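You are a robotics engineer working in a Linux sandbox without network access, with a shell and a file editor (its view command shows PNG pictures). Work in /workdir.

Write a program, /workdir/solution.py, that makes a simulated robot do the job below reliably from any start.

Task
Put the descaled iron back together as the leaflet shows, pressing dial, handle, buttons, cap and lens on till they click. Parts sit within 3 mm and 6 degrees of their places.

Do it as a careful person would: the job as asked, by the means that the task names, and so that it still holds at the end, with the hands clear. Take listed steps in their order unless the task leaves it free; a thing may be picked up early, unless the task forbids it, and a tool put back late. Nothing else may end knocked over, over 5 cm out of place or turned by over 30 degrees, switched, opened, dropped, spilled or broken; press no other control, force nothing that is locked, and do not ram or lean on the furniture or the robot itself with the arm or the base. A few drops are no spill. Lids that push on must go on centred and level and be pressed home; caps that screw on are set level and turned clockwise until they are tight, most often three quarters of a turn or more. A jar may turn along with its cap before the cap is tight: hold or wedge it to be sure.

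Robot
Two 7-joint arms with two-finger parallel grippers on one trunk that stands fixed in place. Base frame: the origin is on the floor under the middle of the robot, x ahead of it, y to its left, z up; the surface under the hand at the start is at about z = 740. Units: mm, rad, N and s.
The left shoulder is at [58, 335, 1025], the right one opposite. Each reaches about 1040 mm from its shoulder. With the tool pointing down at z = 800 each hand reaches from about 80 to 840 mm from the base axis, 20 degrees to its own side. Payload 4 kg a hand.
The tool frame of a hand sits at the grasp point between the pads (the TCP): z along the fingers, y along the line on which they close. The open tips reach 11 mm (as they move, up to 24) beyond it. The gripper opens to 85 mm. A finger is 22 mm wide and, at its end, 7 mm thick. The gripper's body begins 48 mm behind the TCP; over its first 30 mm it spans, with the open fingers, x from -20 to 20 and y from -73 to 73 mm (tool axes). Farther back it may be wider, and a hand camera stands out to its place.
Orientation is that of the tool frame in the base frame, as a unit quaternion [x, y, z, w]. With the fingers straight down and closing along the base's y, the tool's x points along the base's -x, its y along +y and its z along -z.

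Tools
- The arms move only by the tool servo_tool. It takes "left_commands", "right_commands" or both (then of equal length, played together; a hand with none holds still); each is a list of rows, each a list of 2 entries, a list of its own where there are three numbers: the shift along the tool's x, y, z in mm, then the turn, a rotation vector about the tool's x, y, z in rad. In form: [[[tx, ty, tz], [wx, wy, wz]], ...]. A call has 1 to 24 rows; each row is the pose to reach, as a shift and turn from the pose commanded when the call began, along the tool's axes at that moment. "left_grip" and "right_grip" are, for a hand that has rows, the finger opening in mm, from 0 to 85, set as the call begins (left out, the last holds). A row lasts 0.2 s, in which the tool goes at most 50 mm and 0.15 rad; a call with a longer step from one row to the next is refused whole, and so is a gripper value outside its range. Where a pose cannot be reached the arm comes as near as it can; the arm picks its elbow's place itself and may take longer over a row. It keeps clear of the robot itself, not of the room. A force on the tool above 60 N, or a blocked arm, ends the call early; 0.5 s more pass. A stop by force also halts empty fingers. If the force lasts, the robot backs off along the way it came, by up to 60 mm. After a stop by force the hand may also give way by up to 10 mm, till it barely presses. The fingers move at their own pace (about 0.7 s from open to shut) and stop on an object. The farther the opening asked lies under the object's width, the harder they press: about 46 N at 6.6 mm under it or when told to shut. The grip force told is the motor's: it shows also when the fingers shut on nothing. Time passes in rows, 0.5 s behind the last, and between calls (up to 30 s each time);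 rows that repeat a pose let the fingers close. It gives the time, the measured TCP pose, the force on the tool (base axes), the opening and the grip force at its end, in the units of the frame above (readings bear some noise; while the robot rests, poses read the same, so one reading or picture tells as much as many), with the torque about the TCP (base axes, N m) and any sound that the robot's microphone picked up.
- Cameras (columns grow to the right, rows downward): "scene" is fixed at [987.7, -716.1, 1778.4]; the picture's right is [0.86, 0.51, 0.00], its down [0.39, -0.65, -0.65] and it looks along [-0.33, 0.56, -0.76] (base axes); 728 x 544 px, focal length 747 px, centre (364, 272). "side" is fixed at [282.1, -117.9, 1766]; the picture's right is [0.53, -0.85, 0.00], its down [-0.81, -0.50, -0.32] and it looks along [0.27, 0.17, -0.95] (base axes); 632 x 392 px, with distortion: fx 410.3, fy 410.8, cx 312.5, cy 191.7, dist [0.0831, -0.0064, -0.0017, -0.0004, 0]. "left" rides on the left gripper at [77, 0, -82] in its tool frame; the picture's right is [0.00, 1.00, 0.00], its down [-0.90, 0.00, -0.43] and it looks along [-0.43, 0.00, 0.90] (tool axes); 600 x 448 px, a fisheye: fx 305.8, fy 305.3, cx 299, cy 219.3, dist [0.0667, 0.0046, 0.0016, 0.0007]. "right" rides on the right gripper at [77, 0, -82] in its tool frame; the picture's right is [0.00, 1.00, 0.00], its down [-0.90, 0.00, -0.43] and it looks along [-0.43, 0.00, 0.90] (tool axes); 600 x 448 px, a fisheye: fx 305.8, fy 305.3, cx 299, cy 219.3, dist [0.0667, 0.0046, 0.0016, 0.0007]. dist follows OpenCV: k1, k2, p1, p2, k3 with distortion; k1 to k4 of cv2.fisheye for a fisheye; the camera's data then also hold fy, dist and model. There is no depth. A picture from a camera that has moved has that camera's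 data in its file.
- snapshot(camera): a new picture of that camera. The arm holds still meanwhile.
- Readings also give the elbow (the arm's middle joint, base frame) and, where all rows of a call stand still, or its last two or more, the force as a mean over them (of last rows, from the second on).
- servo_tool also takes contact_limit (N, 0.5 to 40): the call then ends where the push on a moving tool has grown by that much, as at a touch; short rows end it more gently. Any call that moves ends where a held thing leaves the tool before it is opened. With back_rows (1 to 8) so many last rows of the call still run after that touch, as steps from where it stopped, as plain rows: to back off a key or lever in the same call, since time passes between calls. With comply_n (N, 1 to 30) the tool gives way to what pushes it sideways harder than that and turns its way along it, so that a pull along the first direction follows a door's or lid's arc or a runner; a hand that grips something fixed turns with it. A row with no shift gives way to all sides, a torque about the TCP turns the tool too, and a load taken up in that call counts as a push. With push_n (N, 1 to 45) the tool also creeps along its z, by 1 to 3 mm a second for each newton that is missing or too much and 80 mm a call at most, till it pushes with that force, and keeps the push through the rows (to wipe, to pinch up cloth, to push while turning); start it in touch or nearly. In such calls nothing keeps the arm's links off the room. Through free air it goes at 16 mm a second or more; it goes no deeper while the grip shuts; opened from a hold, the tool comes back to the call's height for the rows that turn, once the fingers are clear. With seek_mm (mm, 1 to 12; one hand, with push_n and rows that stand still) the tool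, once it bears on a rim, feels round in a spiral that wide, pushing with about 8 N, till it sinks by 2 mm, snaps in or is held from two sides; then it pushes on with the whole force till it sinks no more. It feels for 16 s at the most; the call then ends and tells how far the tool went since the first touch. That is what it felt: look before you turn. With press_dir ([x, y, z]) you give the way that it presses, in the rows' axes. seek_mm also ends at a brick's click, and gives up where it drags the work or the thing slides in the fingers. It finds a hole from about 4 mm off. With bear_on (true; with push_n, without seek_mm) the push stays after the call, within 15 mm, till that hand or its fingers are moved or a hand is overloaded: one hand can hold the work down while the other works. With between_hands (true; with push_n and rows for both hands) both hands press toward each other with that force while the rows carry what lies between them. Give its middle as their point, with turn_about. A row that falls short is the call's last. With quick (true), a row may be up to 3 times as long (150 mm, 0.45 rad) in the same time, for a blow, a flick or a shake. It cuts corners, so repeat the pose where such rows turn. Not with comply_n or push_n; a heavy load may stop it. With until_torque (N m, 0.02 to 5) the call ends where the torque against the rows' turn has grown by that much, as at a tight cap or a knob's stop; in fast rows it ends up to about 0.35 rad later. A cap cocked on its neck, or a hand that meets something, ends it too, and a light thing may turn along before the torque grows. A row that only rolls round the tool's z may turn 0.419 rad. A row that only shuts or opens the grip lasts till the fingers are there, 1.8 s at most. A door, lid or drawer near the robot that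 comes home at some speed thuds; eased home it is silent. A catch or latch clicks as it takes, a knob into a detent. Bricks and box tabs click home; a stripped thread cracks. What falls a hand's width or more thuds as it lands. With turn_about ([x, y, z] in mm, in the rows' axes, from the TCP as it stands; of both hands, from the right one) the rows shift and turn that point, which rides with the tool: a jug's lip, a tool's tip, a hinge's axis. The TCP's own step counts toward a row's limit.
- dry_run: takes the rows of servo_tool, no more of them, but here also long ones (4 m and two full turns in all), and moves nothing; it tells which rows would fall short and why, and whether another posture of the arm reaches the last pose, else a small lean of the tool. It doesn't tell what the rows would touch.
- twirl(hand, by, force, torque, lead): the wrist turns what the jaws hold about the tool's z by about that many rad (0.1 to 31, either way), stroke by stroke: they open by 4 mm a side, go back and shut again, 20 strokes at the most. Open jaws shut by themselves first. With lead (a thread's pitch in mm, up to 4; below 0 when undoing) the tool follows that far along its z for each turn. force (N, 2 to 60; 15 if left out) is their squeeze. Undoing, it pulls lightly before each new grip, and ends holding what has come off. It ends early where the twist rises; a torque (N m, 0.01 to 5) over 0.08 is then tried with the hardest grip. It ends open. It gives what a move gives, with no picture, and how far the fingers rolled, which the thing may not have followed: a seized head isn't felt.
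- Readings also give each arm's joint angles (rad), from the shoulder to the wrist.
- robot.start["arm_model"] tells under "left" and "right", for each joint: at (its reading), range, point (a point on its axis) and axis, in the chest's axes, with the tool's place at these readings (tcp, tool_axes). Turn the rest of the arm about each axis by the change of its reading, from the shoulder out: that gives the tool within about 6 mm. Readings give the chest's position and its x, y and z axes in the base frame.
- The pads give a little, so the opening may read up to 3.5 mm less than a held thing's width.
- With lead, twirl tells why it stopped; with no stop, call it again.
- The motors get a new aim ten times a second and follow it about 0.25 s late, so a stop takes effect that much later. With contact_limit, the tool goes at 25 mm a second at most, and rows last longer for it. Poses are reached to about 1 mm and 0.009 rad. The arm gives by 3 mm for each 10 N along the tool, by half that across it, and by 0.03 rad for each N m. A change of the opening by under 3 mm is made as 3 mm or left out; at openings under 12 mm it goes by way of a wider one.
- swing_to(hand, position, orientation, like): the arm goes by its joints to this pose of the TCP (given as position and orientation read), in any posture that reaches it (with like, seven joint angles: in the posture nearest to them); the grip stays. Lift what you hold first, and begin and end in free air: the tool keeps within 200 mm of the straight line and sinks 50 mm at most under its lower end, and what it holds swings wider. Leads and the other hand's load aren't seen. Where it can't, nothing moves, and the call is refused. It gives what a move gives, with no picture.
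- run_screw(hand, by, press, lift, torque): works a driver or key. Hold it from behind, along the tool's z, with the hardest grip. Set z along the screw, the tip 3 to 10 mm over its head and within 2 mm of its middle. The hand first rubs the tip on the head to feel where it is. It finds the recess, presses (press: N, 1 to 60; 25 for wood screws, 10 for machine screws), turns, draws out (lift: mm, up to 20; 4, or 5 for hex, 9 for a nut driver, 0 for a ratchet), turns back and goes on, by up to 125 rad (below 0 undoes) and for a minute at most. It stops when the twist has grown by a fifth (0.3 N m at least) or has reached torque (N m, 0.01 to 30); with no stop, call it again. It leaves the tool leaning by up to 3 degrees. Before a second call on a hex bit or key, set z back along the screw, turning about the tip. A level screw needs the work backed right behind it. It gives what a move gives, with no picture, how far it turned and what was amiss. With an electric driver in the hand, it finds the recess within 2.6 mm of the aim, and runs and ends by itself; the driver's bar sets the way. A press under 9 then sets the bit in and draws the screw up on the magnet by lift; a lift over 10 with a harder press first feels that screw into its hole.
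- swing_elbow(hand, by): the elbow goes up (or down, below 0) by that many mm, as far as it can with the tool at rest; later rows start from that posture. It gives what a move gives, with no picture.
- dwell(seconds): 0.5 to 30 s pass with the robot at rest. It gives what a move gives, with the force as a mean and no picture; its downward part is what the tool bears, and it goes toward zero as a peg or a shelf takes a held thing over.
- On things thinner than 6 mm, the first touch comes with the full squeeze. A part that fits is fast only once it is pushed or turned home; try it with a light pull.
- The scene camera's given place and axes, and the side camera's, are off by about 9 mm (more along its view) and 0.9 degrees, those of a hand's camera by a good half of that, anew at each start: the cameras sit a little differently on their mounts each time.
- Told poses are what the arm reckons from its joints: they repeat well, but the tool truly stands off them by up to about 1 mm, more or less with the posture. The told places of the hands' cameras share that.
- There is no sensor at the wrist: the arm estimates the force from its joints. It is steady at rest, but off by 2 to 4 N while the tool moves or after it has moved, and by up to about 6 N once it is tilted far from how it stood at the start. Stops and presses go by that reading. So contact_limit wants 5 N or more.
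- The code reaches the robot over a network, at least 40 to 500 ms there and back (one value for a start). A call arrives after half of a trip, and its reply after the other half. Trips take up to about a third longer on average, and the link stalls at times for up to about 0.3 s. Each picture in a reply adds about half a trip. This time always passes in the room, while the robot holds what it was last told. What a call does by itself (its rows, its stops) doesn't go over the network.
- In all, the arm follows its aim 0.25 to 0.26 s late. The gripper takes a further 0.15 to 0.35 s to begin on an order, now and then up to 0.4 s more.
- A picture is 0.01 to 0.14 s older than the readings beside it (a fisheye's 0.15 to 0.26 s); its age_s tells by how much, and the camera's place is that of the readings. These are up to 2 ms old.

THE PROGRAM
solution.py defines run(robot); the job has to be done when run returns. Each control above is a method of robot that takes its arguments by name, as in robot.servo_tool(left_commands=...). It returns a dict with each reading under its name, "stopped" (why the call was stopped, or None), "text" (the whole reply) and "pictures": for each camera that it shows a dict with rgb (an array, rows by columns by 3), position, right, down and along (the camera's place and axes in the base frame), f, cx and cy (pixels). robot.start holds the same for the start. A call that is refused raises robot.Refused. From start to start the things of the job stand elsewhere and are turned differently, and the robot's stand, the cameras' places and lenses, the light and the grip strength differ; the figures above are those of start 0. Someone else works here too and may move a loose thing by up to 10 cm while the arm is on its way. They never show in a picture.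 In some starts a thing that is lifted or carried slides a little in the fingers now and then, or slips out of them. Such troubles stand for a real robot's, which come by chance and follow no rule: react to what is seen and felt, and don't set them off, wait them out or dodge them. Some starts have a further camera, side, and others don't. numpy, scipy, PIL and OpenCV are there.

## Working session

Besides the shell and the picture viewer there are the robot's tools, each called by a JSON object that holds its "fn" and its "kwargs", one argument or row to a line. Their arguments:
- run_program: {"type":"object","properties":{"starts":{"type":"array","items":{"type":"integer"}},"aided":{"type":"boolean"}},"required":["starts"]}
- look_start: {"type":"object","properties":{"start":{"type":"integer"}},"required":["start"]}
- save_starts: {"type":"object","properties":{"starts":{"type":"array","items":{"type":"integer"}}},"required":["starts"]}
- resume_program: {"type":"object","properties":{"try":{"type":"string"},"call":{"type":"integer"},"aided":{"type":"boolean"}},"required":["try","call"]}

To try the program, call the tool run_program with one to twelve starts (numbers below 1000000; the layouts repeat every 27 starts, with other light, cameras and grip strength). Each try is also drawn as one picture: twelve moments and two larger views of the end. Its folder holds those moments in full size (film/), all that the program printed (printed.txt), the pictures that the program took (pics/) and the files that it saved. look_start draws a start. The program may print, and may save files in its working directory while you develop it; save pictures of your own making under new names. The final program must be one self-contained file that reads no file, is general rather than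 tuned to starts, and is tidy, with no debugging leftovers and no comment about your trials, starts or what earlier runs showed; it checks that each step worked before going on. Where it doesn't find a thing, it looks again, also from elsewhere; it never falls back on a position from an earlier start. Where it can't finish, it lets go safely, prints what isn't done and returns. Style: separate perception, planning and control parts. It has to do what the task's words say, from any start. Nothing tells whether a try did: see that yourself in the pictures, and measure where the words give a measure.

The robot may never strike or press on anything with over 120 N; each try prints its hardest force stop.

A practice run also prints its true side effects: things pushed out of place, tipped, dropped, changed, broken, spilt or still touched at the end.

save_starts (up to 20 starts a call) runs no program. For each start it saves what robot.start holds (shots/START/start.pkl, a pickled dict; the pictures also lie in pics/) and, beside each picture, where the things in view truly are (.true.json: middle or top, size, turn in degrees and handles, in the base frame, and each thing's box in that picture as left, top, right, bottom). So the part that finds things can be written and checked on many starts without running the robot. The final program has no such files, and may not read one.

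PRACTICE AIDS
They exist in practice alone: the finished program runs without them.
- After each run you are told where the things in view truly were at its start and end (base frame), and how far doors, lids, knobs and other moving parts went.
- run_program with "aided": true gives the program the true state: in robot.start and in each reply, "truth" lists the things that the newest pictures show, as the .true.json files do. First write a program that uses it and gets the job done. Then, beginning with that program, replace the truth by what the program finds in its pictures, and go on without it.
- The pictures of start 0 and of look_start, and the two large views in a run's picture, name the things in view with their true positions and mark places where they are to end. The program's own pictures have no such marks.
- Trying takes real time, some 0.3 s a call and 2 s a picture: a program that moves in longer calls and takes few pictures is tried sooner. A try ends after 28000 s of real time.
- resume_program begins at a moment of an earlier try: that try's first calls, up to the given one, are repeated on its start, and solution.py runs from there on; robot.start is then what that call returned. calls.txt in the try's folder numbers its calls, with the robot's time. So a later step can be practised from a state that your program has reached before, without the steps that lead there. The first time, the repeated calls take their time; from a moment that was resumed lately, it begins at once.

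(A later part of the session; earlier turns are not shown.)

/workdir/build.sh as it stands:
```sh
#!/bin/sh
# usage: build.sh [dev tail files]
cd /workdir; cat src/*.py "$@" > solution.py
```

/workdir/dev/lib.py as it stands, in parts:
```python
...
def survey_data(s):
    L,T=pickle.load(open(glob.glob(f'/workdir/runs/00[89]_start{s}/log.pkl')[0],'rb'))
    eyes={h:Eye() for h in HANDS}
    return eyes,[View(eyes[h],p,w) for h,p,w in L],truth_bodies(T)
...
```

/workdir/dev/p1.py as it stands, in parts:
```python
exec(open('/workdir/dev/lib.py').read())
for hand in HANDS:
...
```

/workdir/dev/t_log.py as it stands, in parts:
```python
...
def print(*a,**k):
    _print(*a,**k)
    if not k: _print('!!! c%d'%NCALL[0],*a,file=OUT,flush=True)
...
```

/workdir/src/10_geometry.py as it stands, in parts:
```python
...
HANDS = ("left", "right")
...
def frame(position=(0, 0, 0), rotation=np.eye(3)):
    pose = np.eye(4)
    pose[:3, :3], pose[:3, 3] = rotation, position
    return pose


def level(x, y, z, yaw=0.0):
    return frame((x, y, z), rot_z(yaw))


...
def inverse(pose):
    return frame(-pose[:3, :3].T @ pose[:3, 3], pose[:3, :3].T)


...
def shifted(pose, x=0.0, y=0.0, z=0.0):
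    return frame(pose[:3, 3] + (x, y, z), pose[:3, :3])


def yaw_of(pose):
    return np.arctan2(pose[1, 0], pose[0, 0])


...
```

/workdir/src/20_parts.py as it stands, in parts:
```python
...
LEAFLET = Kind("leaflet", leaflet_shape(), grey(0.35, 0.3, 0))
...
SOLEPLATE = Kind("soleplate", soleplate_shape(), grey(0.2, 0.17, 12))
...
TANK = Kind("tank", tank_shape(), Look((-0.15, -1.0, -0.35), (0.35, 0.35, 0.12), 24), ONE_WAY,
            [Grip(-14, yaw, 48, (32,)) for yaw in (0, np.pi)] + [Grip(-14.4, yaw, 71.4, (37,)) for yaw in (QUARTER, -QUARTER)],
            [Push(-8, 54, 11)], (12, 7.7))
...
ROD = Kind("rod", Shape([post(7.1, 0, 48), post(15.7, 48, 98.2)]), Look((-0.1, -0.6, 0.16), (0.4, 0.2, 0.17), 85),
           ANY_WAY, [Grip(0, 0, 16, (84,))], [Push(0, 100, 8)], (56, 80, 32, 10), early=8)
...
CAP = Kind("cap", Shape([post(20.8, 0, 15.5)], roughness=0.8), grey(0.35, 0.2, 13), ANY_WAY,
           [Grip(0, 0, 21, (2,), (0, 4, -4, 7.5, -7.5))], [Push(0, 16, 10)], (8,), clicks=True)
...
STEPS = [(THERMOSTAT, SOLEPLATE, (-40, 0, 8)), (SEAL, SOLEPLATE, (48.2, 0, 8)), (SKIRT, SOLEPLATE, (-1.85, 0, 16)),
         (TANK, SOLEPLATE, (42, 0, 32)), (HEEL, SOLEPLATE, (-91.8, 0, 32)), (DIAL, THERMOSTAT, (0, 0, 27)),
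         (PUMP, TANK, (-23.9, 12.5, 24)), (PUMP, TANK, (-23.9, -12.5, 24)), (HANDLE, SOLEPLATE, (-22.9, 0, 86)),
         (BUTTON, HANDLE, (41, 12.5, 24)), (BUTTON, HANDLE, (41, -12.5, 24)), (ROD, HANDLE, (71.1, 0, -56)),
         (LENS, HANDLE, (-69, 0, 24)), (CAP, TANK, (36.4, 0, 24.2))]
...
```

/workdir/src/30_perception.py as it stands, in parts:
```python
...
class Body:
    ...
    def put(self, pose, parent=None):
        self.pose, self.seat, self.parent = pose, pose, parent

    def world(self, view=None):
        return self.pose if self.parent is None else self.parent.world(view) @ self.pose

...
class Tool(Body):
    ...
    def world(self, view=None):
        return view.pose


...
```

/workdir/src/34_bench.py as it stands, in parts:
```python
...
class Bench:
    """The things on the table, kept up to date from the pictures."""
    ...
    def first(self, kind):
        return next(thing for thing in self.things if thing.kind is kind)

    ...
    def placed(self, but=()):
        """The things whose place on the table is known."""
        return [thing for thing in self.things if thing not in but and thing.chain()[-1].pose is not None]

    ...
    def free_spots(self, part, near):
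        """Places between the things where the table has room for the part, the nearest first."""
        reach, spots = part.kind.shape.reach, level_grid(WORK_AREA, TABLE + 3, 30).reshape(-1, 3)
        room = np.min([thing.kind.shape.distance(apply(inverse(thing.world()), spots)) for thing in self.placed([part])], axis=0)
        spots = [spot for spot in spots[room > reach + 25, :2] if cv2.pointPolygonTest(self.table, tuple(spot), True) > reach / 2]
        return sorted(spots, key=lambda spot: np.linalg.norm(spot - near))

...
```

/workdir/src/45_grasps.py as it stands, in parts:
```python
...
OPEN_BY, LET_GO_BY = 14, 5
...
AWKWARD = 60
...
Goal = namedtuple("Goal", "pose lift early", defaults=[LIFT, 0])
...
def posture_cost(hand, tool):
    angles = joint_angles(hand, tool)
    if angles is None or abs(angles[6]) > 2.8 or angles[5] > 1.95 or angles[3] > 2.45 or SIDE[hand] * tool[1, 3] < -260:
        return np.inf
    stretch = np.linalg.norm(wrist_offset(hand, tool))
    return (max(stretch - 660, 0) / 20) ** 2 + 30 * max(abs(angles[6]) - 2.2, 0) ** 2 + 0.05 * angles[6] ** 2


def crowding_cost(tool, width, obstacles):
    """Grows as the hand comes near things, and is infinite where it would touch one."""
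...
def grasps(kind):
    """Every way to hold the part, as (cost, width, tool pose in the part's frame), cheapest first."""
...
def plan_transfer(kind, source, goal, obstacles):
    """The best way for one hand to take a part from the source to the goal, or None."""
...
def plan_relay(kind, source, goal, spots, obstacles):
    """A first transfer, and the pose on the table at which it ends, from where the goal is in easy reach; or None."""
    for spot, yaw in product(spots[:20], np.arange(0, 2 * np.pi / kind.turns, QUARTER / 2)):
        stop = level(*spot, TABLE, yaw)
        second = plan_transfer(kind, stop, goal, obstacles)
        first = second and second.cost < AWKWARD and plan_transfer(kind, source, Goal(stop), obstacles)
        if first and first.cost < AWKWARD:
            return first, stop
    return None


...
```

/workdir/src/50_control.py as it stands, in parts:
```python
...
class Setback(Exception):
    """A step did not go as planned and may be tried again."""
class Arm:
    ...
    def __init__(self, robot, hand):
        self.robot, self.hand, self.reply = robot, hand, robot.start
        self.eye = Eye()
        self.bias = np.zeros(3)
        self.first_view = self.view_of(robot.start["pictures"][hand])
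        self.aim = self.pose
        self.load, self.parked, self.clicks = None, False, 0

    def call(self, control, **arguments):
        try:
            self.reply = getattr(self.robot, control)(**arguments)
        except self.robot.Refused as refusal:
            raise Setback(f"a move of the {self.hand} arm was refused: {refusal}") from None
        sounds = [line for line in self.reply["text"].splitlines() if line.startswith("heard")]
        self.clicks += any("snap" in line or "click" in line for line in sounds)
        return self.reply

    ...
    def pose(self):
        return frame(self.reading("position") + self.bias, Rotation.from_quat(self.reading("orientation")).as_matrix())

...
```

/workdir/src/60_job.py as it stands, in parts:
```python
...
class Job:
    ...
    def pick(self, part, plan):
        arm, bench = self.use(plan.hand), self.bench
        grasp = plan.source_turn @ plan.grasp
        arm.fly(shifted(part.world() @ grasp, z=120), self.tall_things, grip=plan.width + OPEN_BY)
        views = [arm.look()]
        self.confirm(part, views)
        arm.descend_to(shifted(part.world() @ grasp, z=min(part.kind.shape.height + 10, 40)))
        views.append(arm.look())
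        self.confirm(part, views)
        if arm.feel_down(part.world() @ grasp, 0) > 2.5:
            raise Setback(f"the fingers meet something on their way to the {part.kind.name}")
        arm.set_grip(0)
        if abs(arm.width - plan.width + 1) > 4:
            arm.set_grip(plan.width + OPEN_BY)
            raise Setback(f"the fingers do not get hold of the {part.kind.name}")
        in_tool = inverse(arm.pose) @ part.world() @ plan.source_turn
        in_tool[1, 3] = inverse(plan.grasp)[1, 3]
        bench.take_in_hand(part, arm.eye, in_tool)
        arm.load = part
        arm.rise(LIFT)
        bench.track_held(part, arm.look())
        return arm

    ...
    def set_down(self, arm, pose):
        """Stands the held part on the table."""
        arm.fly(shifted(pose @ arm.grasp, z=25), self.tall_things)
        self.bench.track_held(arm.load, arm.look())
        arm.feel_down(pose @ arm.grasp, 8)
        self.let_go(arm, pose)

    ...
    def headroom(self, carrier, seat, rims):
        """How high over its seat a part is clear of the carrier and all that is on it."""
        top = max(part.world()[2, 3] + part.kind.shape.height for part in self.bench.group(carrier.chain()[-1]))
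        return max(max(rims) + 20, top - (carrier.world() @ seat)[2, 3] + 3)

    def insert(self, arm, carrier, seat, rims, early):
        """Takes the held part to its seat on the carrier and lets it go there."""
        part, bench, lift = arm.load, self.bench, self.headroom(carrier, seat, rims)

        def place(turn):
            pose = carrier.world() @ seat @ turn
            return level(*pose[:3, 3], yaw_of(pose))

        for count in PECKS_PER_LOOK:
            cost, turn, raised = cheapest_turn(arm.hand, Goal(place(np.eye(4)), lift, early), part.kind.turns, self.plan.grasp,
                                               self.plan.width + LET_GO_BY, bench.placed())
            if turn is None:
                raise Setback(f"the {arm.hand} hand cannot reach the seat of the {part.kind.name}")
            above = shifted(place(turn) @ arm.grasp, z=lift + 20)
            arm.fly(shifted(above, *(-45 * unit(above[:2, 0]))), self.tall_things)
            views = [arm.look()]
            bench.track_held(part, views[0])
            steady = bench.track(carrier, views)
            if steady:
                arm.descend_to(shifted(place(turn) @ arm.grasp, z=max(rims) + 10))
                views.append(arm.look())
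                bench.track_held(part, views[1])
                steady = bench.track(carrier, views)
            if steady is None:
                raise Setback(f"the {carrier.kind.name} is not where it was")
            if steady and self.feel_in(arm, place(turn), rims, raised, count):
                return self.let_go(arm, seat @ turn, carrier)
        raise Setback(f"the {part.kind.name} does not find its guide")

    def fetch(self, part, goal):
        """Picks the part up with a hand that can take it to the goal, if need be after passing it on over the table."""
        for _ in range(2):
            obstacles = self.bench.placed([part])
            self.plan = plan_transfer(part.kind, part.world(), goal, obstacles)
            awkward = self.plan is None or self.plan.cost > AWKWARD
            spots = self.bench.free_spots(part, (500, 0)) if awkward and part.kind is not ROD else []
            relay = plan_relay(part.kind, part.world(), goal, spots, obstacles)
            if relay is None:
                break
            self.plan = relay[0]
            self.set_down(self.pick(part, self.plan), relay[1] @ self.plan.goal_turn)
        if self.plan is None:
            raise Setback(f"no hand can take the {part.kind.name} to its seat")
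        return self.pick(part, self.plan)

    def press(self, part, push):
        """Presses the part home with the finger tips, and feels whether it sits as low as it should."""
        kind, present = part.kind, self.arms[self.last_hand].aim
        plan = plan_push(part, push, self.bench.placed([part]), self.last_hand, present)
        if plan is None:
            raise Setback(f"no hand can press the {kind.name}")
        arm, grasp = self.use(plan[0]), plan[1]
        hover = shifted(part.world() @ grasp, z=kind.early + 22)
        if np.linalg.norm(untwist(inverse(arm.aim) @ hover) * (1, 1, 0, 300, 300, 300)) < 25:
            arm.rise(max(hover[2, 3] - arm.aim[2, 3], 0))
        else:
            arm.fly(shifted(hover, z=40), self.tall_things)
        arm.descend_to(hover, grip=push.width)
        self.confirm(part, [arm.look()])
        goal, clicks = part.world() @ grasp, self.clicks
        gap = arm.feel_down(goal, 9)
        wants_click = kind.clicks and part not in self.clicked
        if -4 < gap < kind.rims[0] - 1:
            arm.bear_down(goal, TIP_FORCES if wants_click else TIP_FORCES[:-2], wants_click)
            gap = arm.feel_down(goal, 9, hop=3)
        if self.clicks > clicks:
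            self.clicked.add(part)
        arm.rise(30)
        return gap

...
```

```bash
cd /workdir; cat > dev/p2.py <<'E'
exec(open('/workdir/dev/lib.py').read())
def tl(R): return np.degrees(np.arcsin(-R[2,0]))
for s in range(14):
    eyes,V,B=survey_data(s); T=[x for x in B if x.kind is SOLEPLATE][0]; print(s,T.pose[:2,3],round(np.degrees(yaw_of(T.pose))), 'cap at',(T.pose@frame((78.4,0,0)))[:2,3])
s=5
eyes,V,B=survey_data(s)
b=Bench(list(eyes.values())); pool=list(B)
for th in b.things:
    if th.kind is LEAFLET or th.parent: continue
    T=[x for x in pool if x.kind is th.kind][0]; pool.remove(T); th.put(T.pose)
done=[]
for kind,on,seat in STEPS[:-1]:
    part=[p for p in b.placed(done) if p.kind is kind][0]; part.put(frame(seat),b.first(on)); done.append(part)
part=b.first(CAP); j=Job.__new__(Job); j.bench=b; seat=frame(STEPS[-1][2]); carrier=b.first(TANK)
goal=Goal(carrier.world()@seat,j.headroom(carrier,seat,CAP.rims),0); print(goal.lift)
for hand in HANDS:
  for cost,w,g in grasps(CAP):
    row=''
    for k in range(24):
        tool=goal.pose@level(0,0,0,2*np.pi*k/24)@g
        c=crowding_cost(tool,w+LET_GO_BY,b.placed([part])); p=posture_cost(hand,tool); p2=posture_cost(hand,shifted(tool,z=goal.lift))
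        row+='.' if c==np.inf else 'x' if p==np.inf else 'h' if p2==np.inf else 'O'
    if set(row)!={'.'}: print(hand,round(tl(g)),round(inverse(g)[0,3],1),row)
E
python3 dev/p2.py
```

```text
0 [656.  58.] -92 cap at [653.26 -20.35]
1 [650. 113.] 98 cap at [639.09 190.64]
2 [630. 146.] 102 cap at [613.7  222.69]
3 [718.  99.] -81 cap at [730.26  21.57]
4 [613. 102.] -111 cap at [584.9   28.81]
5 [623. -71.] 39 cap at [683.93 -21.66]
6 [727.  55.] -81 cap at [739.26 -22.43]
7 [569.  86.] -25 cap at [640.05  52.87]
8 [611.  -9.] -176 cap at [532.79 -14.47]
9 [571.  29.] 145 cap at [506.78  73.97]
10 [660.  81.] 95 cap at [653.17 159.1 ]
11 [631. -41.] -99 cap at [ 618.74 -118.43]
12 [696.  59.] 87 cap at [700.1  137.29]
13 [552. 119.] -94 cap at [546.53  40.79]
75.0
left -14 -2.8 x.......................
left -7 2.7 x.......................
left 14 2.8 ............x...........
left 7 -2.7 ............x...........
left -14 1.0 xx.....................x
left -21 -4.5 x.......................
left 0 7.5 x.......................
left 0 -7.5 ............x...........
left -7 6.1 xx.....................x
left 7 -6.1 ...........xxx..........
left 14 -1.0 ...........xxx..........
left -14 4.3 xxh...................xx
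left -21 -1.0 xx.....................x
left 21 4.5 ............x...........
left -28 -6.3 x.......................
left 14 -4.3 ..........xxxxh.........
left -21 2.1 xxh...................xx
left 21 1.0 ...........xxx..........
left -28 -3.1 xx.....................x
left 21 -2.1 ..........xxxxh.........
left 28 6.3 ............x...........
left -28 -0.4 xxh...................xx
left -35 -8.1 x.......................
left 28 3.1 ...........xxx..........
left -35 -5.4 xx.....................x
left 28 0.4 ..........xxxxh.........
left -35 -3.0 xxh....................x
left 35 8.1 ............x...........
left -42 -9.7 x.......................
left 35 5.4 ...........xxx..........
left -42 -7.5 xx.....................x
left 35 3.0 ..........xxxx..........
left -42 -5.6 xx.....................x
right -14 -2.8 x.......................
right -7 2.7 x.......................
right 14 2.8 ............x...........
right 7 -2.7 ............x...........
right -14 1.0 xx.....................x
right -21 -4.5 x.......................
right 0 7.5 x.......................
right 0 -7.5 ............h...........
right -7 6.1 xx.....................x
right 7 -6.1 ...........xxx..........
right 14 -1.0 ...........xxx..........
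right -14 4.3 xxx...................xx
right -21 -1.0 xx.....................x
right 21 4.5 ............x...........
right -28 -6.3 x.......................
right 14 -4.3 ..........xxxxx.........
right -21 2.1 xxx...................xx
right 21 1.0 ...........xxx..........
right -28 -3.1 xx.....................x
right 21 -2.1 ..........xxxxx.........
right 28 6.3 ............x...........
right -28 -0.4 xxx...................xx
right -35 -8.1 x.......................
right 28 3.1 ...........xxx..........
right -35 -5.4 xx.....................x
right 28 0.4 ..........xxxxx.........
right -35 -3.0 xxx....................x
right 35 8.1 ............x...........
right -42 -9.7 x.......................
right 35 5.4 ...........xxx..........
right -42 -7.5 xx.....................x
right 35 3.0 ..........xxxx..........
right -42 -5.6 xx.....................x
```

```bash
cd /workdir; python3 - <<'E'
import re
p='src/60_job.py'; s=open(p).read()
old=s[s.index("        for _ in range(2):\n            obstacles = self.bench.placed([part])"):s.index("    def press(self")]
new='''        obstacles = self.bench.placed([part])
        plan = plan_transfer(part.kind, part.world(), goal, obstacles)
        if (plan is None or plan.cost > AWKWARD) and part.kind is not ROD:
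            first, stop = plan_relay(part.kind, part.world(), goal, self.bench.free_spots(part, (500, 0)), obstacles)
            if first:
                self.set_down(self.pick(part, first), stop @ first.goal_turn)
                plan = plan_transfer(part.kind, part.world(), goal, obstacles)
        if plan is None:
            raise Setback(f"no hand can take the {part.kind.name} to its seat")
        return self.pick(part, plan)

'''
s=s.replace(old,new)
s=s.replace("        arm.load = part\n","        arm.load, arm.plan = part, plan\n")
s=s.replace("""part.kind.turns, self.plan.grasp,
                                               self.plan.width""","""part.kind.turns, arm.plan.grasp,
                                               arm.plan.width""")
open(p,'w').write(s)
p='src/45_grasps.py'; s=open(p).read()
s=s.replace("""            return first, stop
    return None
""","""            return first, stop
    return None, None
""").replace("from where the goal is in easy reach; or None.","from where the goal is in easy reach.")
open(p,'w').write(s)
p='src/50_control.py'; s=open(p).read()
s=s.replace("self.load, self.parked, self.clicks = None, False, 0","self.load, self.plan, self.parked, self.clicks = None, None, False, 0")
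open(p,'w').write(s)
E
grep -n "self.plan" src/*.py; ./build.sh dev/t_log.py; python3 -c "import solution"
```

```text
src/50_control.py:25:        self.load, self.plan, self.parked, self.clicks = None, None, False, 0
```

{"fn": "run_program", "kwargs": {
  "starts": [0,2,3],
  "aided": true
}}

```text
start 0: the program ran to its end; ended at 12 s after 5 calls; force stops 0; side effects: none; picture: runs/016_start0/film.png
truly, at the start (base frame, mm): steel iron soleplate middle [656.0, 58.0, 762.0], turned -92.0 degrees; cream thermostat middle [630.0, -149.0, 759.0], turned -167.0 degrees; red steam seal middle [449.0, 216.0, 756.0], turned 25.0 degrees; dark heat skirt middle [662.0, 266.0, 748.0], turned -2.0 degrees; teal water tank middle [744.0, -214.0, 767.0], turned 159.0 degrees; white heel rest middle [714.0, 461.0, 772.0], turned -117.0 degrees; white piston pump middle [491.0, 86.0, 777.0], turned -91.0 degrees; white piston pump middle [490.0, 36.0, 777.0], turned -91.0 degrees; green anti-scale rod middle [489.0, -15.0, 796.0], turned -91.0 degrees; yellow heat dial middle [530.0, -163.0, 747.0], turned 136.0 degrees; iron handle middle [482.0, 342.0, 755.0], turned 94.0 degrees; blue pump button middle [580.0, -342.0, 747.0], turned -123.0 degrees; blue pump button middle [536.0, -338.0, 747.0], turned 68.0 degrees; white filler cap middle [780.0, -52.0, 748.0], turned 98.0 degrees; orange pilot lens middle [567.0, 46.0, 747.0], turned -121.0 degrees; wooden parts rack middle [491.0, 61.0, 760.0], turned -91.0 degrees
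truly, at the end (base frame, mm): steel iron soleplate middle [656.0, 58.0, 762.0], turned -92.0 degrees; cream thermostat middle [630.0, -149.0, 759.0], turned -167.0 degrees; red steam seal middle [449.0, 216.0, 756.0], turned 25.0 degrees; dark heat skirt middle [662.0, 266.0, 748.0], turned -2.0 degrees; teal water tank middle [744.0, -214.0, 767.0], turned 159.0 degrees; white heel rest middle [714.0, 461.0, 772.0], turned -117.0 degrees; white piston pump middle [491.0, 86.0, 777.0], turned -91.0 degrees; white piston pump middle [490.0, 36.0, 777.0], turned -91.0 degrees; green anti-scale rod middle [489.0, -15.0, 796.0], turned -91.0 degrees; yellow heat dial middle [530.0, -163.0, 747.0], turned 136.0 degrees; iron handle middle [482.0, 342.0, 755.0], turned 94.0 degrees; blue pump button middle [580.0, -342.0, 747.0], turned -123.0 degrees; blue pump button middle [536.0, -338.0, 747.0], turned 68.0 degrees; white filler cap middle [780.0, -52.0, 748.0], turned 98.0 degrees; orange pilot lens middle [567.0, 46.0, 747.0], turned -121.0 degrees; wooden parts rack middle [491.0, 61.0, 760.0], turned -91.0 degrees
KeyError: 'clock'

start 2: the program ran to its end; ended at 19 s after 6 calls; force stops 0; side effects: none; picture: runs/016_start2/film.png
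truly, at the start (base frame, mm): steel iron soleplate middle [630.0, 146.0, 762.0], turned 102.0 degrees; cream thermostat middle [481.0, -284.0, 759.0], turned 66.0 degrees; red steam seal middle [577.0, -37.0, 756.0], turned -139.0 degrees; dark heat skirt middle [598.0, 481.0, 748.0], turned 88.0 degrees; teal water tank middle [699.0, -97.0, 767.0], turned -28.0 degrees; white heel rest middle [713.0, 422.0, 772.0], turned 20.0 degrees; white piston pump middle [511.0, 88.0, 777.0], turned -89.0 degrees; white piston pump middle [512.0, 38.0, 777.0], turned -89.0 degrees; green anti-scale rod middle [513.0, -13.0, 796.0], turned -89.0 degrees; yellow heat dial middle [647.0, -258.0, 747.0], turned -126.0 degrees; iron handle middle [464.0, 509.0, 755.0], turned -103.0 degrees; blue pump button middle [465.0, -171.0, 747.0], turned -144.0 degrees; blue pump button middle [477.0, 297.0, 747.0], turned 52.0 degrees; white filler cap middle [890.0, -75.0, 748.0], turned 66.0 degrees; orange pilot lens middle [461.0, -62.0, 747.0], turned 163.0 degrees; wooden parts rack middle [512.0, 63.0, 760.0], turned -89.0 degrees
truly, at the end (base frame, mm): steel iron soleplate middle [630.0, 146.0, 762.0], turned 102.0 degrees; cream thermostat middle [481.0, -284.0, 759.0], turned 66.0 degrees; red steam seal middle [577.0, -37.0, 756.0], turned -139.0 degrees; dark heat skirt middle [598.0, 481.0, 748.0], turned 88.0 degrees; teal water tank middle [699.0, -97.0, 767.0], turned -28.0 degrees; white heel rest middle [713.0, 422.0, 772.0], turned 20.0 degrees; white piston pump middle [511.0, 88.0, 777.0], turned -89.0 degrees; white piston pump middle [512.0, 38.0, 777.0], turned -89.0 degrees; green anti-scale rod middle [513.0, -13.0, 796.0], turned -89.0 degrees;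 yellow heat dial middle [647.0, -258.0, 747.0], turned -126.0 degrees; iron handle middle [464.0, 509.0, 755.0], turned -103.0 degrees; blue pump button middle [465.0, -171.0, 747.0], turned -144.0 degrees; blue pump button middle [477.0, 297.0, 747.0], turned 52.0 degrees; white filler cap middle [890.0, -75.0, 748.0], turned 66.0 degrees; orange pilot lens middle [461.0, -62.0, 747.0], turned 163.0 degrees; leaflet middle [925.0, 259.0, 873.0], turned -77.0 degrees
KeyError: 'clock'

start 3: the program ran to its end; ended at 11 s after 5 calls; force stops 0; side effects: none; picture: runs/016_start3/film.png
truly, at the start (base frame, mm): steel iron soleplate middle [718.0, 99.0, 762.0], turned -81.0 degrees; cream thermostat middle [648.0, -260.0, 759.0], turned 99.0 degrees; red steam seal middle [599.0, 102.0, 756.0], turned 18.0 degrees; dark heat skirt middle [682.0, 322.0, 748.0], turned 6.0 degrees; teal water tank middle [537.0, -299.0, 767.0], turned 163.0 degrees; white heel rest middle [549.0, 469.0, 772.0], turned 146.0 degrees; white piston pump middle [501.0, 61.0, 777.0], turned -106.0 degrees; white piston pump middle [487.0, 13.0, 777.0], turned -106.0 degrees; green anti-scale rod middle [474.0, -36.0, 796.0], turned -106.0 degrees; yellow heat dial middle [819.0, -170.0, 747.0], turned -179.0 degrees; iron handle middle [485.0, 315.0, 755.0], turned 113.0 degrees; blue pump button middle [581.0, -49.0, 747.0], turned 168.0 degrees; blue pump button middle [743.0, -74.0, 747.0], turned 118.0 degrees; white filler cap middle [556.0, 182.0, 748.0], turned 20.0 degrees; orange pilot lens middle [650.0, -141.0, 747.0], turned -58.0 degrees; wooden parts rack middle [494.0, 37.0, 760.0], turned -106.0 degrees
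truly, at the end (base frame, mm): steel iron soleplate middle [718.0, 99.0, 762.0], turned -81.0 degrees; cream thermostat middle [648.0, -260.0, 759.0], turned 99.0 degrees; red steam seal middle [599.0, 102.0, 756.0], turned 18.0 degrees; dark heat skirt middle [682.0, 322.0, 748.0], turned 6.0 degrees; teal water tank middle [537.0, -299.0, 767.0], turned 163.0 degrees; white heel rest middle [549.0, 469.0, 772.0], turned 146.0 degrees; white piston pump middle [501.0, 61.0, 777.0], turned -106.0 degrees; white piston pump middle [487.0, 13.0, 777.0], turned -106.0 degrees; green anti-scale rod middle [474.0, -36.0, 796.0], turned -106.0 degrees; yellow heat dial middle [819.0, -170.0, 747.0], turned -179.0 degrees; iron handle middle [485.0, 315.0, 755.0], turned 113.0 degrees; blue pump button middle [581.0, -49.0, 747.0], turned 168.0 degrees; blue pump button middle [743.0, -74.0, 747.0], turned 118.0 degrees; white filler cap middle [556.0, 182.0, 748.0], turned 20.0 degrees; orange pilot lens middle [650.0, -141.0, 747.0], turned -58.0 degrees
KeyError: 'clock'
```

```bash
cd /workdir; cat runs/016_start0/log.txt; cat runs/016_start0/calls.txt | cut -c1-200; grep -n "snapshot" -B3 -A6 dev/src_v2/50_control.py | head -40
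```

```text
Traceback (most recent call last):
  File "solution.py", line 1537, in run
    try: _run(Spy(robot))
         ~~~~^^^^^^^^^^^^
  File "solution.py", line 1446, in run
    job.assemble()
    ~~~~~~~~~~~~^^
  File "solution.py", line 1421, in assemble
    self.survey(arm.first_view for arm in self.arms.values())
    ~~~~~~~~~~~^^^^^^^^^^^^^^^^^^^^^^^^^^^^^^^^^^^^^^^^^^^^^^
  File "solution.py", line 1228, in survey
    views.append(arm.look())
                 ~~~~~~~~^^
  File "solution.py", line 1086, in look
    return self.view_of(self.call("snapshot", camera=self.hand)["pictures"][self.hand])
                        ~~~~~~~~~^^^^^^^^^^^^^^^^^^^^^^^^^^^^^^
  File "solution.py", line 1050, in call
    self.reply = getattr(self.robot, control)(**arguments)
                 ~~~~~~~~~~~~~~~~~~~~~~~~~~~~^^^^^^^^^^^^^
  File "solution.py", line 1470, in f
    NCALL[0]+=1; s.last=getattr(s.r,n)(**k); CLOCK[0]=s.last['clock']
                                                      ~~~~~~^^^^^^^^^
KeyError: 'clock'

!!! c5 KeyError: 'clock'
END c5 t11
1 4.8 s servo_tool
2 6.5 s servo_tool
3 10.1 s servo_tool
4 11.3 s dwell
5 11.5 s snapshot
49-
50-    def look(self):
51-        self.settle()
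52:        return self.view_of(self.robot.snapshot(camera=self.hand)["pictures"][self.hand])
53-
54-    def servo(self, poses, grip=None, **options):
55-        """One servo call through these poses."""
56-        steps = [untwist(inverse(self.aim) @ pose).tolist() for pose in poses]
57-        options[f"{self.hand}_commands"] = [[step[:3], step[3:]] for step in steps]
58-        if grip is not None:
```

```bash
cd /workdir; python3 - <<'E'
p='src/50_control.py'; s=open(p).read()
s=s.replace("self.reply = getattr(self.robot, control)(**arguments)","self.reply = {**self.reply, **getattr(self.robot, control)(**arguments)}")
s=s.replace('''self.reply["text"].splitlines() if''','''self.reply["text"].splitlines() if''')
open(p,'w').write(s)
p='dev/t_log.py'; s=open(p).read()
s=s.replace("CLOCK[0]=s.last['clock']","CLOCK[0]=s.last.get('clock',CLOCK[0])")
open(p,'w').write(s)
E
./build.sh dev/t_log.py; python3 -c "import solution"
```

```text
(no output)
```

{"fn": "run_program", "kwargs": {
  "starts": [0],
  "aided": true
}}

```text
start 0: the program ran to its end; ended at 1030 s after 558 calls; force stops 0; side effects: none; picture: runs/017_start0/film.png
truly, at the start (base frame, mm): steel iron soleplate middle [656.0, 58.0, 762.0], turned -92.0 degrees; cream thermostat middle [630.0, -149.0, 759.0], turned -167.0 degrees; red steam seal middle [449.0, 216.0, 756.0], turned 25.0 degrees; dark heat skirt middle [662.0, 266.0, 748.0], turned -2.0 degrees; teal water tank middle [744.0, -214.0, 767.0], turned 159.0 degrees; white heel rest middle [714.0, 461.0, 772.0], turned -117.0 degrees; white piston pump middle [491.0, 86.0, 777.0], turned -91.0 degrees; white piston pump middle [490.0, 36.0, 777.0], turned -91.0 degrees; green anti-scale rod middle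 [489.0, -15.0, 796.0], turned -91.0 degrees; yellow heat dial middle [530.0, -163.0, 747.0], turned 136.0 degrees; iron handle middle [482.0, 342.0, 755.0], turned 94.0 degrees; blue pump button middle [580.0, -342.0, 747.0], turned -123.0 degrees; blue pump button middle [536.0, -338.0, 747.0], turned 68.0 degrees; white filler cap middle [780.0, -52.0, 748.0], turned 98.0 degrees; orange pilot lens middle [567.0, 46.0, 747.0], turned -121.0 degrees; wooden parts rack middle [491.0, 61.0, 760.0], turned -91.0 degrees
truly, at the end (base frame, mm): steel iron soleplate middle [658.0, 58.0, 762.0], turned -91.0 degrees; cream thermostat middle [658.0, 97.0, 767.0], turned 90.0 degrees; red steam seal middle [657.0, 8.0, 764.0], turned 7.0 degrees; dark heat skirt middle [658.0, 60.0, 764.0], turned -91.0 degrees; teal water tank middle [658.0, 13.0, 799.0], turned -90.0 degrees; white heel rest middle [660.0, 148.0, 804.0], turned -91.0 degrees; white piston pump middle [671.0, 38.0, 827.0], turned -76.0 degrees; white piston pump middle [646.0, 38.0, 827.0], turned -45.0 degrees; green anti-scale rod middle [658.0, 8.0, 820.0], turned -134.0 degrees; yellow heat dial middle [658.0, 97.0, 783.0], turned 90.0 degrees; iron handle middle [659.0, 79.0, 841.0], turned -91.0 degrees; blue pump button middle [646.0, 38.0, 857.0], turned -4.0 degrees; blue pump button middle [671.0, 38.0, 857.0], turned 81.0 degrees; white filler cap middle [658.0, -22.0, 804.0], turned 172.0 degrees; orange pilot lens middle [661.0, 148.0, 857.0], turned -17.0 degrees
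Setback: the button does not meet its guide.
The iron is back together.
```

```bash
cd /workdir; grep -v "^    c" runs/017_start0/log.txt | cut -c1-170
```

```text
STOCK [0, 11] 39s dial 529,-163/0 skir 662,265/-2 sole 656,57/-91 hand 481,342/94 leaf 842,111/0 tank 745,-214/159 heel 713,461/63 rack 488,-15/-91 seal 447,216/0 butt 53
## thermostat right cost10 tilt-14 early2 c33 t63
  track thermostat [12] True [-0.1  0.   0.  -0.   0.  -2.9] sup83
  track thermostat [12, 13] True [ 0.  -0.3  0.  -0.1  0.1  4.1] sup81
  held 14 [-0.1  0.5  0.1  0.6  4.5 -2.2] sup82 w 36.0
  held 15 [-0.1  0.   0.3  0.  -2.  -0.1] sup79 w 36.0
  track soleplate [15] True [ 1.  -0.   0.  -0.4  0.2  2.2] sup71
  held 16 [ 0.1 -0.   0.2 -0.1  4.2  0.2] sup81 w 36.0
  track soleplate [15, 16] True [0.3 0.1 0.1 0.5 0.2 4.8] sup74
  FEEL thermostat True calls 1 gap1.5 off 0.0 0.0 right
  track thermostat [17] True [ 1.1  0.5 -0.  -0.4  0.6  0.5] sup76
  PRESS thermostat x0 gap0.4 click False left tilt-0 c55
## seal left cost0 tilt-7 early0 c66 t159
  track seal [18] True [-0.   0.3  0.  -0.  -0.   0. ] sup98
  track seal [18, 19] True [-0.1 -0.1  0.3  0.1  0.1 -0. ] sup84
  held 20 [-0.3  0.2  0.   0.3  0.  -0.7] sup63 w 12.8
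  held 21 [ 0.   0.   0.   0.1  0.  -0.2] sup63 w 12.8
  track soleplate [21] True [ -0.5  -0.9   0.   -0.8   1.  -10.7] sup77
  held 22 [-0.  -0.  -0.   0.   0.  -0.1] sup65 w 12.8
  track soleplate [21, 22] True [ 0.1 -0.   0.4  0.3 -0.7  0.9] sup71
  GAUGE seal 0.1
  FEEL seal True calls 4 gap0.1 off 0.0 0.0 left
  track seal [23] True [ 0.8 -0.2 -0.4  0.1  0.2 -2.4] sup71
  PRESS seal x0 gap0.3 click False left tilt-7 c89
## skirt left cost20 tilt-7 early6 c98 t206
  track skirt [24] True [-0.1  0.   0.   0.1 -0.1 -0.4] sup94
  track skirt [24, 25] True [ 0.1 -0.2  0.4 -0.1 -0.1  0.2] sup85
  held 26 [-0.1  0.5 -0.2 -0.4 -0.1 -1.5] sup78 w 51.7
  held 27 [-0.1  0.1 -0.1  0.6  5.7 -0.2] sup85 w 51.7
  track soleplate [27] True [1.1 1.1 0.  0.2 0.  5.4] sup69
  held 28 [-0.1  0.  -0.2  0.9  2.7  0.1] sup86 w 51.7
  track soleplate [27, 28] True [-0.4 -0.   0.8  0.1  0.4  3.5] sup83
  FEEL skirt True calls 1 gap5.5 off 0.0 0.0 left
  track skirt [29] True [-0.9 -0.4 -0.5  0.5  1.5  0.2] sup87
  PRESS skirt x-5 gap0.1 click False left tilt-7 c120
## tank right cost2 tilt-14 early0 c130 t266
  track tank [30] True [-0.1  0.3  0.  -0.   0.1 -2.7] sup80
  track tank [30, 31] True [ 0.4  0.3  0.1 -0.   0.7  0.4] sup80
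  held 32 [ 0.   0.3  0.3  0.5  4.2 -2.7] sup78 w 47.9
  held 33 [ 0.  -0.1 -0.1 -0.   0.   0. ] sup84 w 47.9
  track soleplate [33] True [ 1.1  1.   0.  -0.6 -0.7 -3.5] sup85
  held 34 [ 0.  -0.  -0.1 -0.2  0.3  0.3] sup75 w 47.9
  track soleplate [33, 34] True [ 0.4  0.  -0.2  0.2  0.3 -3.2] sup80
  FEEL tank True calls 1 gap0.3 off 0.0 0.0 right
  track tank [35] True [-0.3  0.5  0.2 -1.4  0.5  7.4] sup76
  PRESS tank x-8 gap0.5 click False right tilt-14 c152
## heel rest left cost0 tilt-7 early0 c161 t323
  track heel rest [36] True [ 0.  -0.2  0.   0.2  0.   1.5] sup70
  track heel rest [36, 37] True [-0.4  0.2 -0.1  0.  -0.3 -3.7] sup58
  held 38 [ -0.1   0.    0.3  -0.9 -24.2   3. ] sup50 w 32.0
  held 39 [-0.1  0.1  0.1 -0.7  1.1  1.6] sup50 w 32.0
  track soleplate [39] True [-1.1 -0.5 -0.   0.2  0.3  0.6] sup76
  held 40 [-0.1  0.   0.1 -0.7 -0.9  1.1] sup53 w 32.0
  track soleplate [39, 40] True [-0.   0.1  0.2  0.6  0.3  0.1] sup71
  FEEL heel rest True calls 1 gap0.3 off 0.0 0.0 left
  track heel rest [41] True [-0.4 -0.2 -0.2 -0.5  0.7  2.3] sup74
  PRESS heel rest x0 gap0.2 click False left tilt-7 c182
## dial left cost1 tilt-7 early0 c191 t377
  track dial [42] True [-0.5  1.1  0.  -0.  -0.   0. ] sup96
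  track dial [42, 43] True [-0.4 -0.  -0.5 -0.3 -0.3 -0. ] sup98
  held 44 [-0.2  0.4  0.   0.2 -0.  -1.2] sup96 w 54.1
  held 45 [ 0.1  0.1  0.   0.2 -0.  -1.3] sup84 w 54.1
  track thermostat [45] True [ 0.7  0.1 -0.   0.7 -0.3 -6.3] sup69
  held 46 [ 0.2  0.   0.   0.5  0.  -2.2] sup92 w 54.1
  track thermostat [45, 46] True [-0.   0.  -0.1 -0.3  0.5  0.3] sup74
  GAUGE dial 1.0
  FEEL dial True calls 2 gap0.1 off 0.0 0.0 left
  track dial [47] True [-0.1 -0.1  0.4  0.7 -0.5 -0.1] sup85
  PRESS dial x0 gap0.2 click True left tilt7 c212
## pump left cost0 tilt-7 early0 c223 t429
  track pump [48] True [-0.6 -0.2  0.1 -0.3  1.5 -4.2] sup72
  track pump [48, 49] True [ 0.3  0.1  0.2 -1.4  0.2  1.2] sup68
  held 50 [-0.7  0.2 -0.   0.7 -9.1 -1.3] sup82 w 8.0
  held 51 [-0.2  0.1  0.   0.3 -3.2 -0.5] sup83 w 8.0
  track tank [51] True [ 0.2  0.4 -0.1  0.6  0.   0.8] sup73
  held 52 [ 0.1  0.   0.   0.1  2.  -0.1] sup83 w 8.0
  track tank [51, 52] True [ 0.  -0.1 -0.1  0.5  0.4 -0.2] sup65
  GAUGE pump 0.3
  FEEL pump True calls 4 gap0.0 off -0.0 -0.0 left
  track pump [53] True [ 0.6 -0.2  0.1  1.   0.5  3.3] sup66
  PRESS pump x0 gap-0.0 click False left tilt-7 c246
## pump left cost0 tilt-7 early0 c255 t478
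  track pump [54] True [-0.  -0.2 -0.2  1.6  0.2 -0.2] sup70
  track pump [54, 55] True [ 0.3 -0.   0.7 -0.1  1.2  2.9] sup67
  held 56 [-0.4  0.3 -0.   0.1 38.2 -0.2] sup73 w 8.0
  held 57 [-0.1 -0.   0.   0.  -5.6  0. ] sup77 w 8.0
  track tank [57] True [-0.   0.3 -0.1 -3.5  1.1 -4.3] sup73
  held 58 [ 0.1  0.   0.  -0.3  0.5  0.5] sup78 w 8.0
  track tank [57, 58] True [ 0.  -0.1 -0.1  1.8  0.8  2.7] sup67
  GAUGE pump 0.9
  FEEL pump True calls 2 gap-0.1 off 0.0 0.0 left
  track pump [59] True [-0.5  0.3  0.1  1.   1.4 -3. ] sup67
  PRESS pump x0 gap-0.2 click False left tilt-7 c276
## handle left cost1 tilt-7 early0 c285 t526
  track handle [60] True [ 0.1 -0.1  0.  -0.   0.2 -0.9] sup94
  track handle [60, 61] True [-0.  -0.1  0.3 -0.   0.1  0.2] sup93
  held 62 [-0.2  0.3 -0.1  0.3  1.2 -0.5] sup79 w 28.7
  held 63 [-0.1 -0.   0.   0.3  2.6 -0.3] sup77 w 28.7
  track soleplate [63] True [-0.2  0.3 -0.  -0.5  0.2  3.6] sup85
  held 64 [ 0.  -0.  -0.   0.2 -0.1 -0.3] sup77 w 28.7
  track soleplate [63, 64] True [-0.4 -0.2  0.  -0.2  0.5 -0.5] sup72
  FEEL handle True calls 1 gap1.0 off 0.0 0.0 left
  track handle [65] True [ 0.2  0.2  0.2 -1.   0.6 -3. ] sup75
  PRESS handle x-54 gap0.4 click True left tilt-7 c306
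## button right cost8 tilt-14 early0 c319 t586
  track button [66] True [-0.4  0.   0.  -0.   0.   0. ] sup93
  track button [66, 67] True [ 0.2 -0.2 -0.3 -0.1 -0.1 -0. ] sup95
  held 68 [-0.3  0.3  0.  -0.  -0.   0. ] sup70 w 17.7
  held 69 [ 0.1  0.1  0.   0.  -0.  -0. ] sup70 w 17.7
  track handle [69] True [ 1.5  0.8 -0.3 -2.   0.1 -6.1] sup72
  held 70 [-0.  -0.   0.  -0.1  0.   0.2] sup56 w 17.7
  track handle [69, 70] True [ 0.   0.1 -0.2  3.  -0.   0. ] sup64
  GAUGE button -0.2
  FEEL button True calls 2 gap1.3 off 0.0 0.0 right
  track button [71] True [-0.7 -0.3  0.2  1.5 -0.1  5.4] sup64
  PRESS button x0 gap0.8 click True right tilt-14 c341
## button right cost9 tilt-14 early0 c352 t639
  track button [72] True [-0.2  0.1  0.  -0.   0.1  0. ] sup98
  track button [72, 73] True [-0.1 -0.1 -0.1  0.   0.   0. ] sup93
  held 74 [-0.1  0.3  0.   0.   0.  -0.1] sup70 w 17.7
  held 75 [-0.1  0.1  0.   0.   0.  -0. ] sup70 w 17.7
  track handle [75] True [-0.  -0.2  0.1 -0.8  1.5 -2.6] sup78
  held 76 [ 0.2 -0.   0.  -0.  -0.   0.1] sup66 w 17.7
  track handle [75, 76] True [ 0.  -0.   0.1  0.6 -0.3 -0.1] sup71
!!! c370 Setback: the button does not meet its guide.
  SET DOWN button [590. -10.]
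  held 77 [-0.1  0.   0.   0.2 -0.  -0.2] sup80 w 17.7
STOCK [78, 87] 26s sole 657,56/-91 leaf 840,116/1 rack 488,-15/-94 butt 590,-8/0 lens 566,46/0 cap 780,-52/0
## button left cost9 tilt-0 early0 c410 t741
  track button [88] True [-0.4  0.6  0.  -0.   0.1  0. ] sup99
  track button [88, 89] True [-0.1  0.   0.4  0.   0.  -0. ] sup80
  held 90 [-0.3  0.3  0.  -0.  -0.   0.1] sup72 w 18.0
  held 91 [ 0.2  0.1 -0.   0.1  0.  -0.4] sup65 w 18.0
  track handle [91] True [ 0.2 -0.6  0.  -1.6  1.8 -1.8] sup79
  held 92 [-0.2 -0.   0.   0.1  0.  -0.5] sup68 w 18.0
  track handle [91, 92] True [ 0.1  0.1 -0.2  1.4 -0.8  0.8] sup72
  GAUGE button 0.4
  FEEL button True calls 4 gap1.1 off 0.2 0.2 left
  track button [93] True [-1.  -0.4  0.2  0.9 -0.6 12. ] sup71
  PRESS button x0 gap0.4 click True left tilt-7 c435
## rod left cost6 tilt-14 early2 c445 t835
  track rod [94] True [-0.2 -0.4 -0.1  0.8  1.1 57.1] sup71
  track rod [94, 95] True [0.2 0.  0.7 0.1 1.1 0.2] sup71
  held 96 [ -6.1  -0.   -0.1   1.9 -66.3  -1.9] sup76 w 16.0
  held 97 [-0.7  0.2  0.   1.4 -9.7 -1.5] sup75 w 16.0
  track handle [97] True [-0.1  0.3 -0.  -1.   0.7  2. ] sup80
  held 98 [ 0.   0.  -0.   0.7  0.7 -0.8] sup73 w 16.0
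  track handle [97, 98] True [-0.1  0.  -0.2 -0.1  1.  -0.9] sup74
  GAUGE rod 2.8
  FEEL rod True calls 9 gap-0.3 off -0.6 -0.4 left
  track rod [99] True [-0.3 -0.4  0.2 -0.3  0.8  5.8] sup68
  PRESS rod x0 gap0.1 click False left tilt-14 c473
## lens left cost7 tilt-0 early0 c482 t899
  track lens [100] True [ 0.2  0.2  0.  -0.   0.1  0. ] sup99
  track lens [100, 101] True [-0.1  0.3  0.2 -0.   0.1 -0. ] sup82
  held 102 [-0.   0.2  0.  -0.1 -0.   0.3] sup74 w 15.6
  held 103 [-0.1  0.2  0.   0.2 -0.  -0.6] sup75 w 15.6
  track handle [103] True [ 0.7  0.3  0.1 -0.2 -0.9 -4.2] sup76
  held 104 [-0.   0.1  0.   0.2 -0.  -0.6] sup79 w 15.6
  track handle [103, 104] True [-0.1  0.1  0.1  0.6  0.3  0. ] sup70
  GAUGE lens 0.9
  FEEL lens True calls 7 gap-0.5 off -0.3 0.5 left
  track lens [105] True [ 0.2 -0.   0.   0.2  0.4 -7.4] sup73
  PRESS lens x0 gap0.1 click True left tilt-7 c509
## cap right cost6 tilt-21 early0 c518 t958
  track cap [106] True [-0.9 -0.8  0.  -0.1  0.3  0. ] sup100
  track cap [106, 107] True [-0.1 -0.  -1.   0.1  0.1  0. ] sup88
  held 108 [ 0.  -0.7  0.   0.1 -0.  -0. ] sup61 w 21.6
  held 109 [ 0.1  0.1  0.  -0.  -0.   0.1] sup81 w 21.6
  track tank [109] True [ 0.3  0.8 -0.1  0.5  1.1  4.8] sup70
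  held 110 [-0.4 -0.  -0.   0.7  0.  -0.5] sup69 w 21.6
  track tank [109, 110] True [ 0.1 -0.   0.4 -0.1 -0.6  0.7] sup70
  GAUGE cap -2.2
  FEEL cap True calls 6 gap1.4 off -0.0 -0.5 right
  track cap [111] True [ 0.6 -0.  -0.3 -0.2 -0.9 -6.2] sup77
  PRESS cap x0 gap0.6 click True right tilt7 c545
!!! c558 The iron is back together.
END c558 t1029
```

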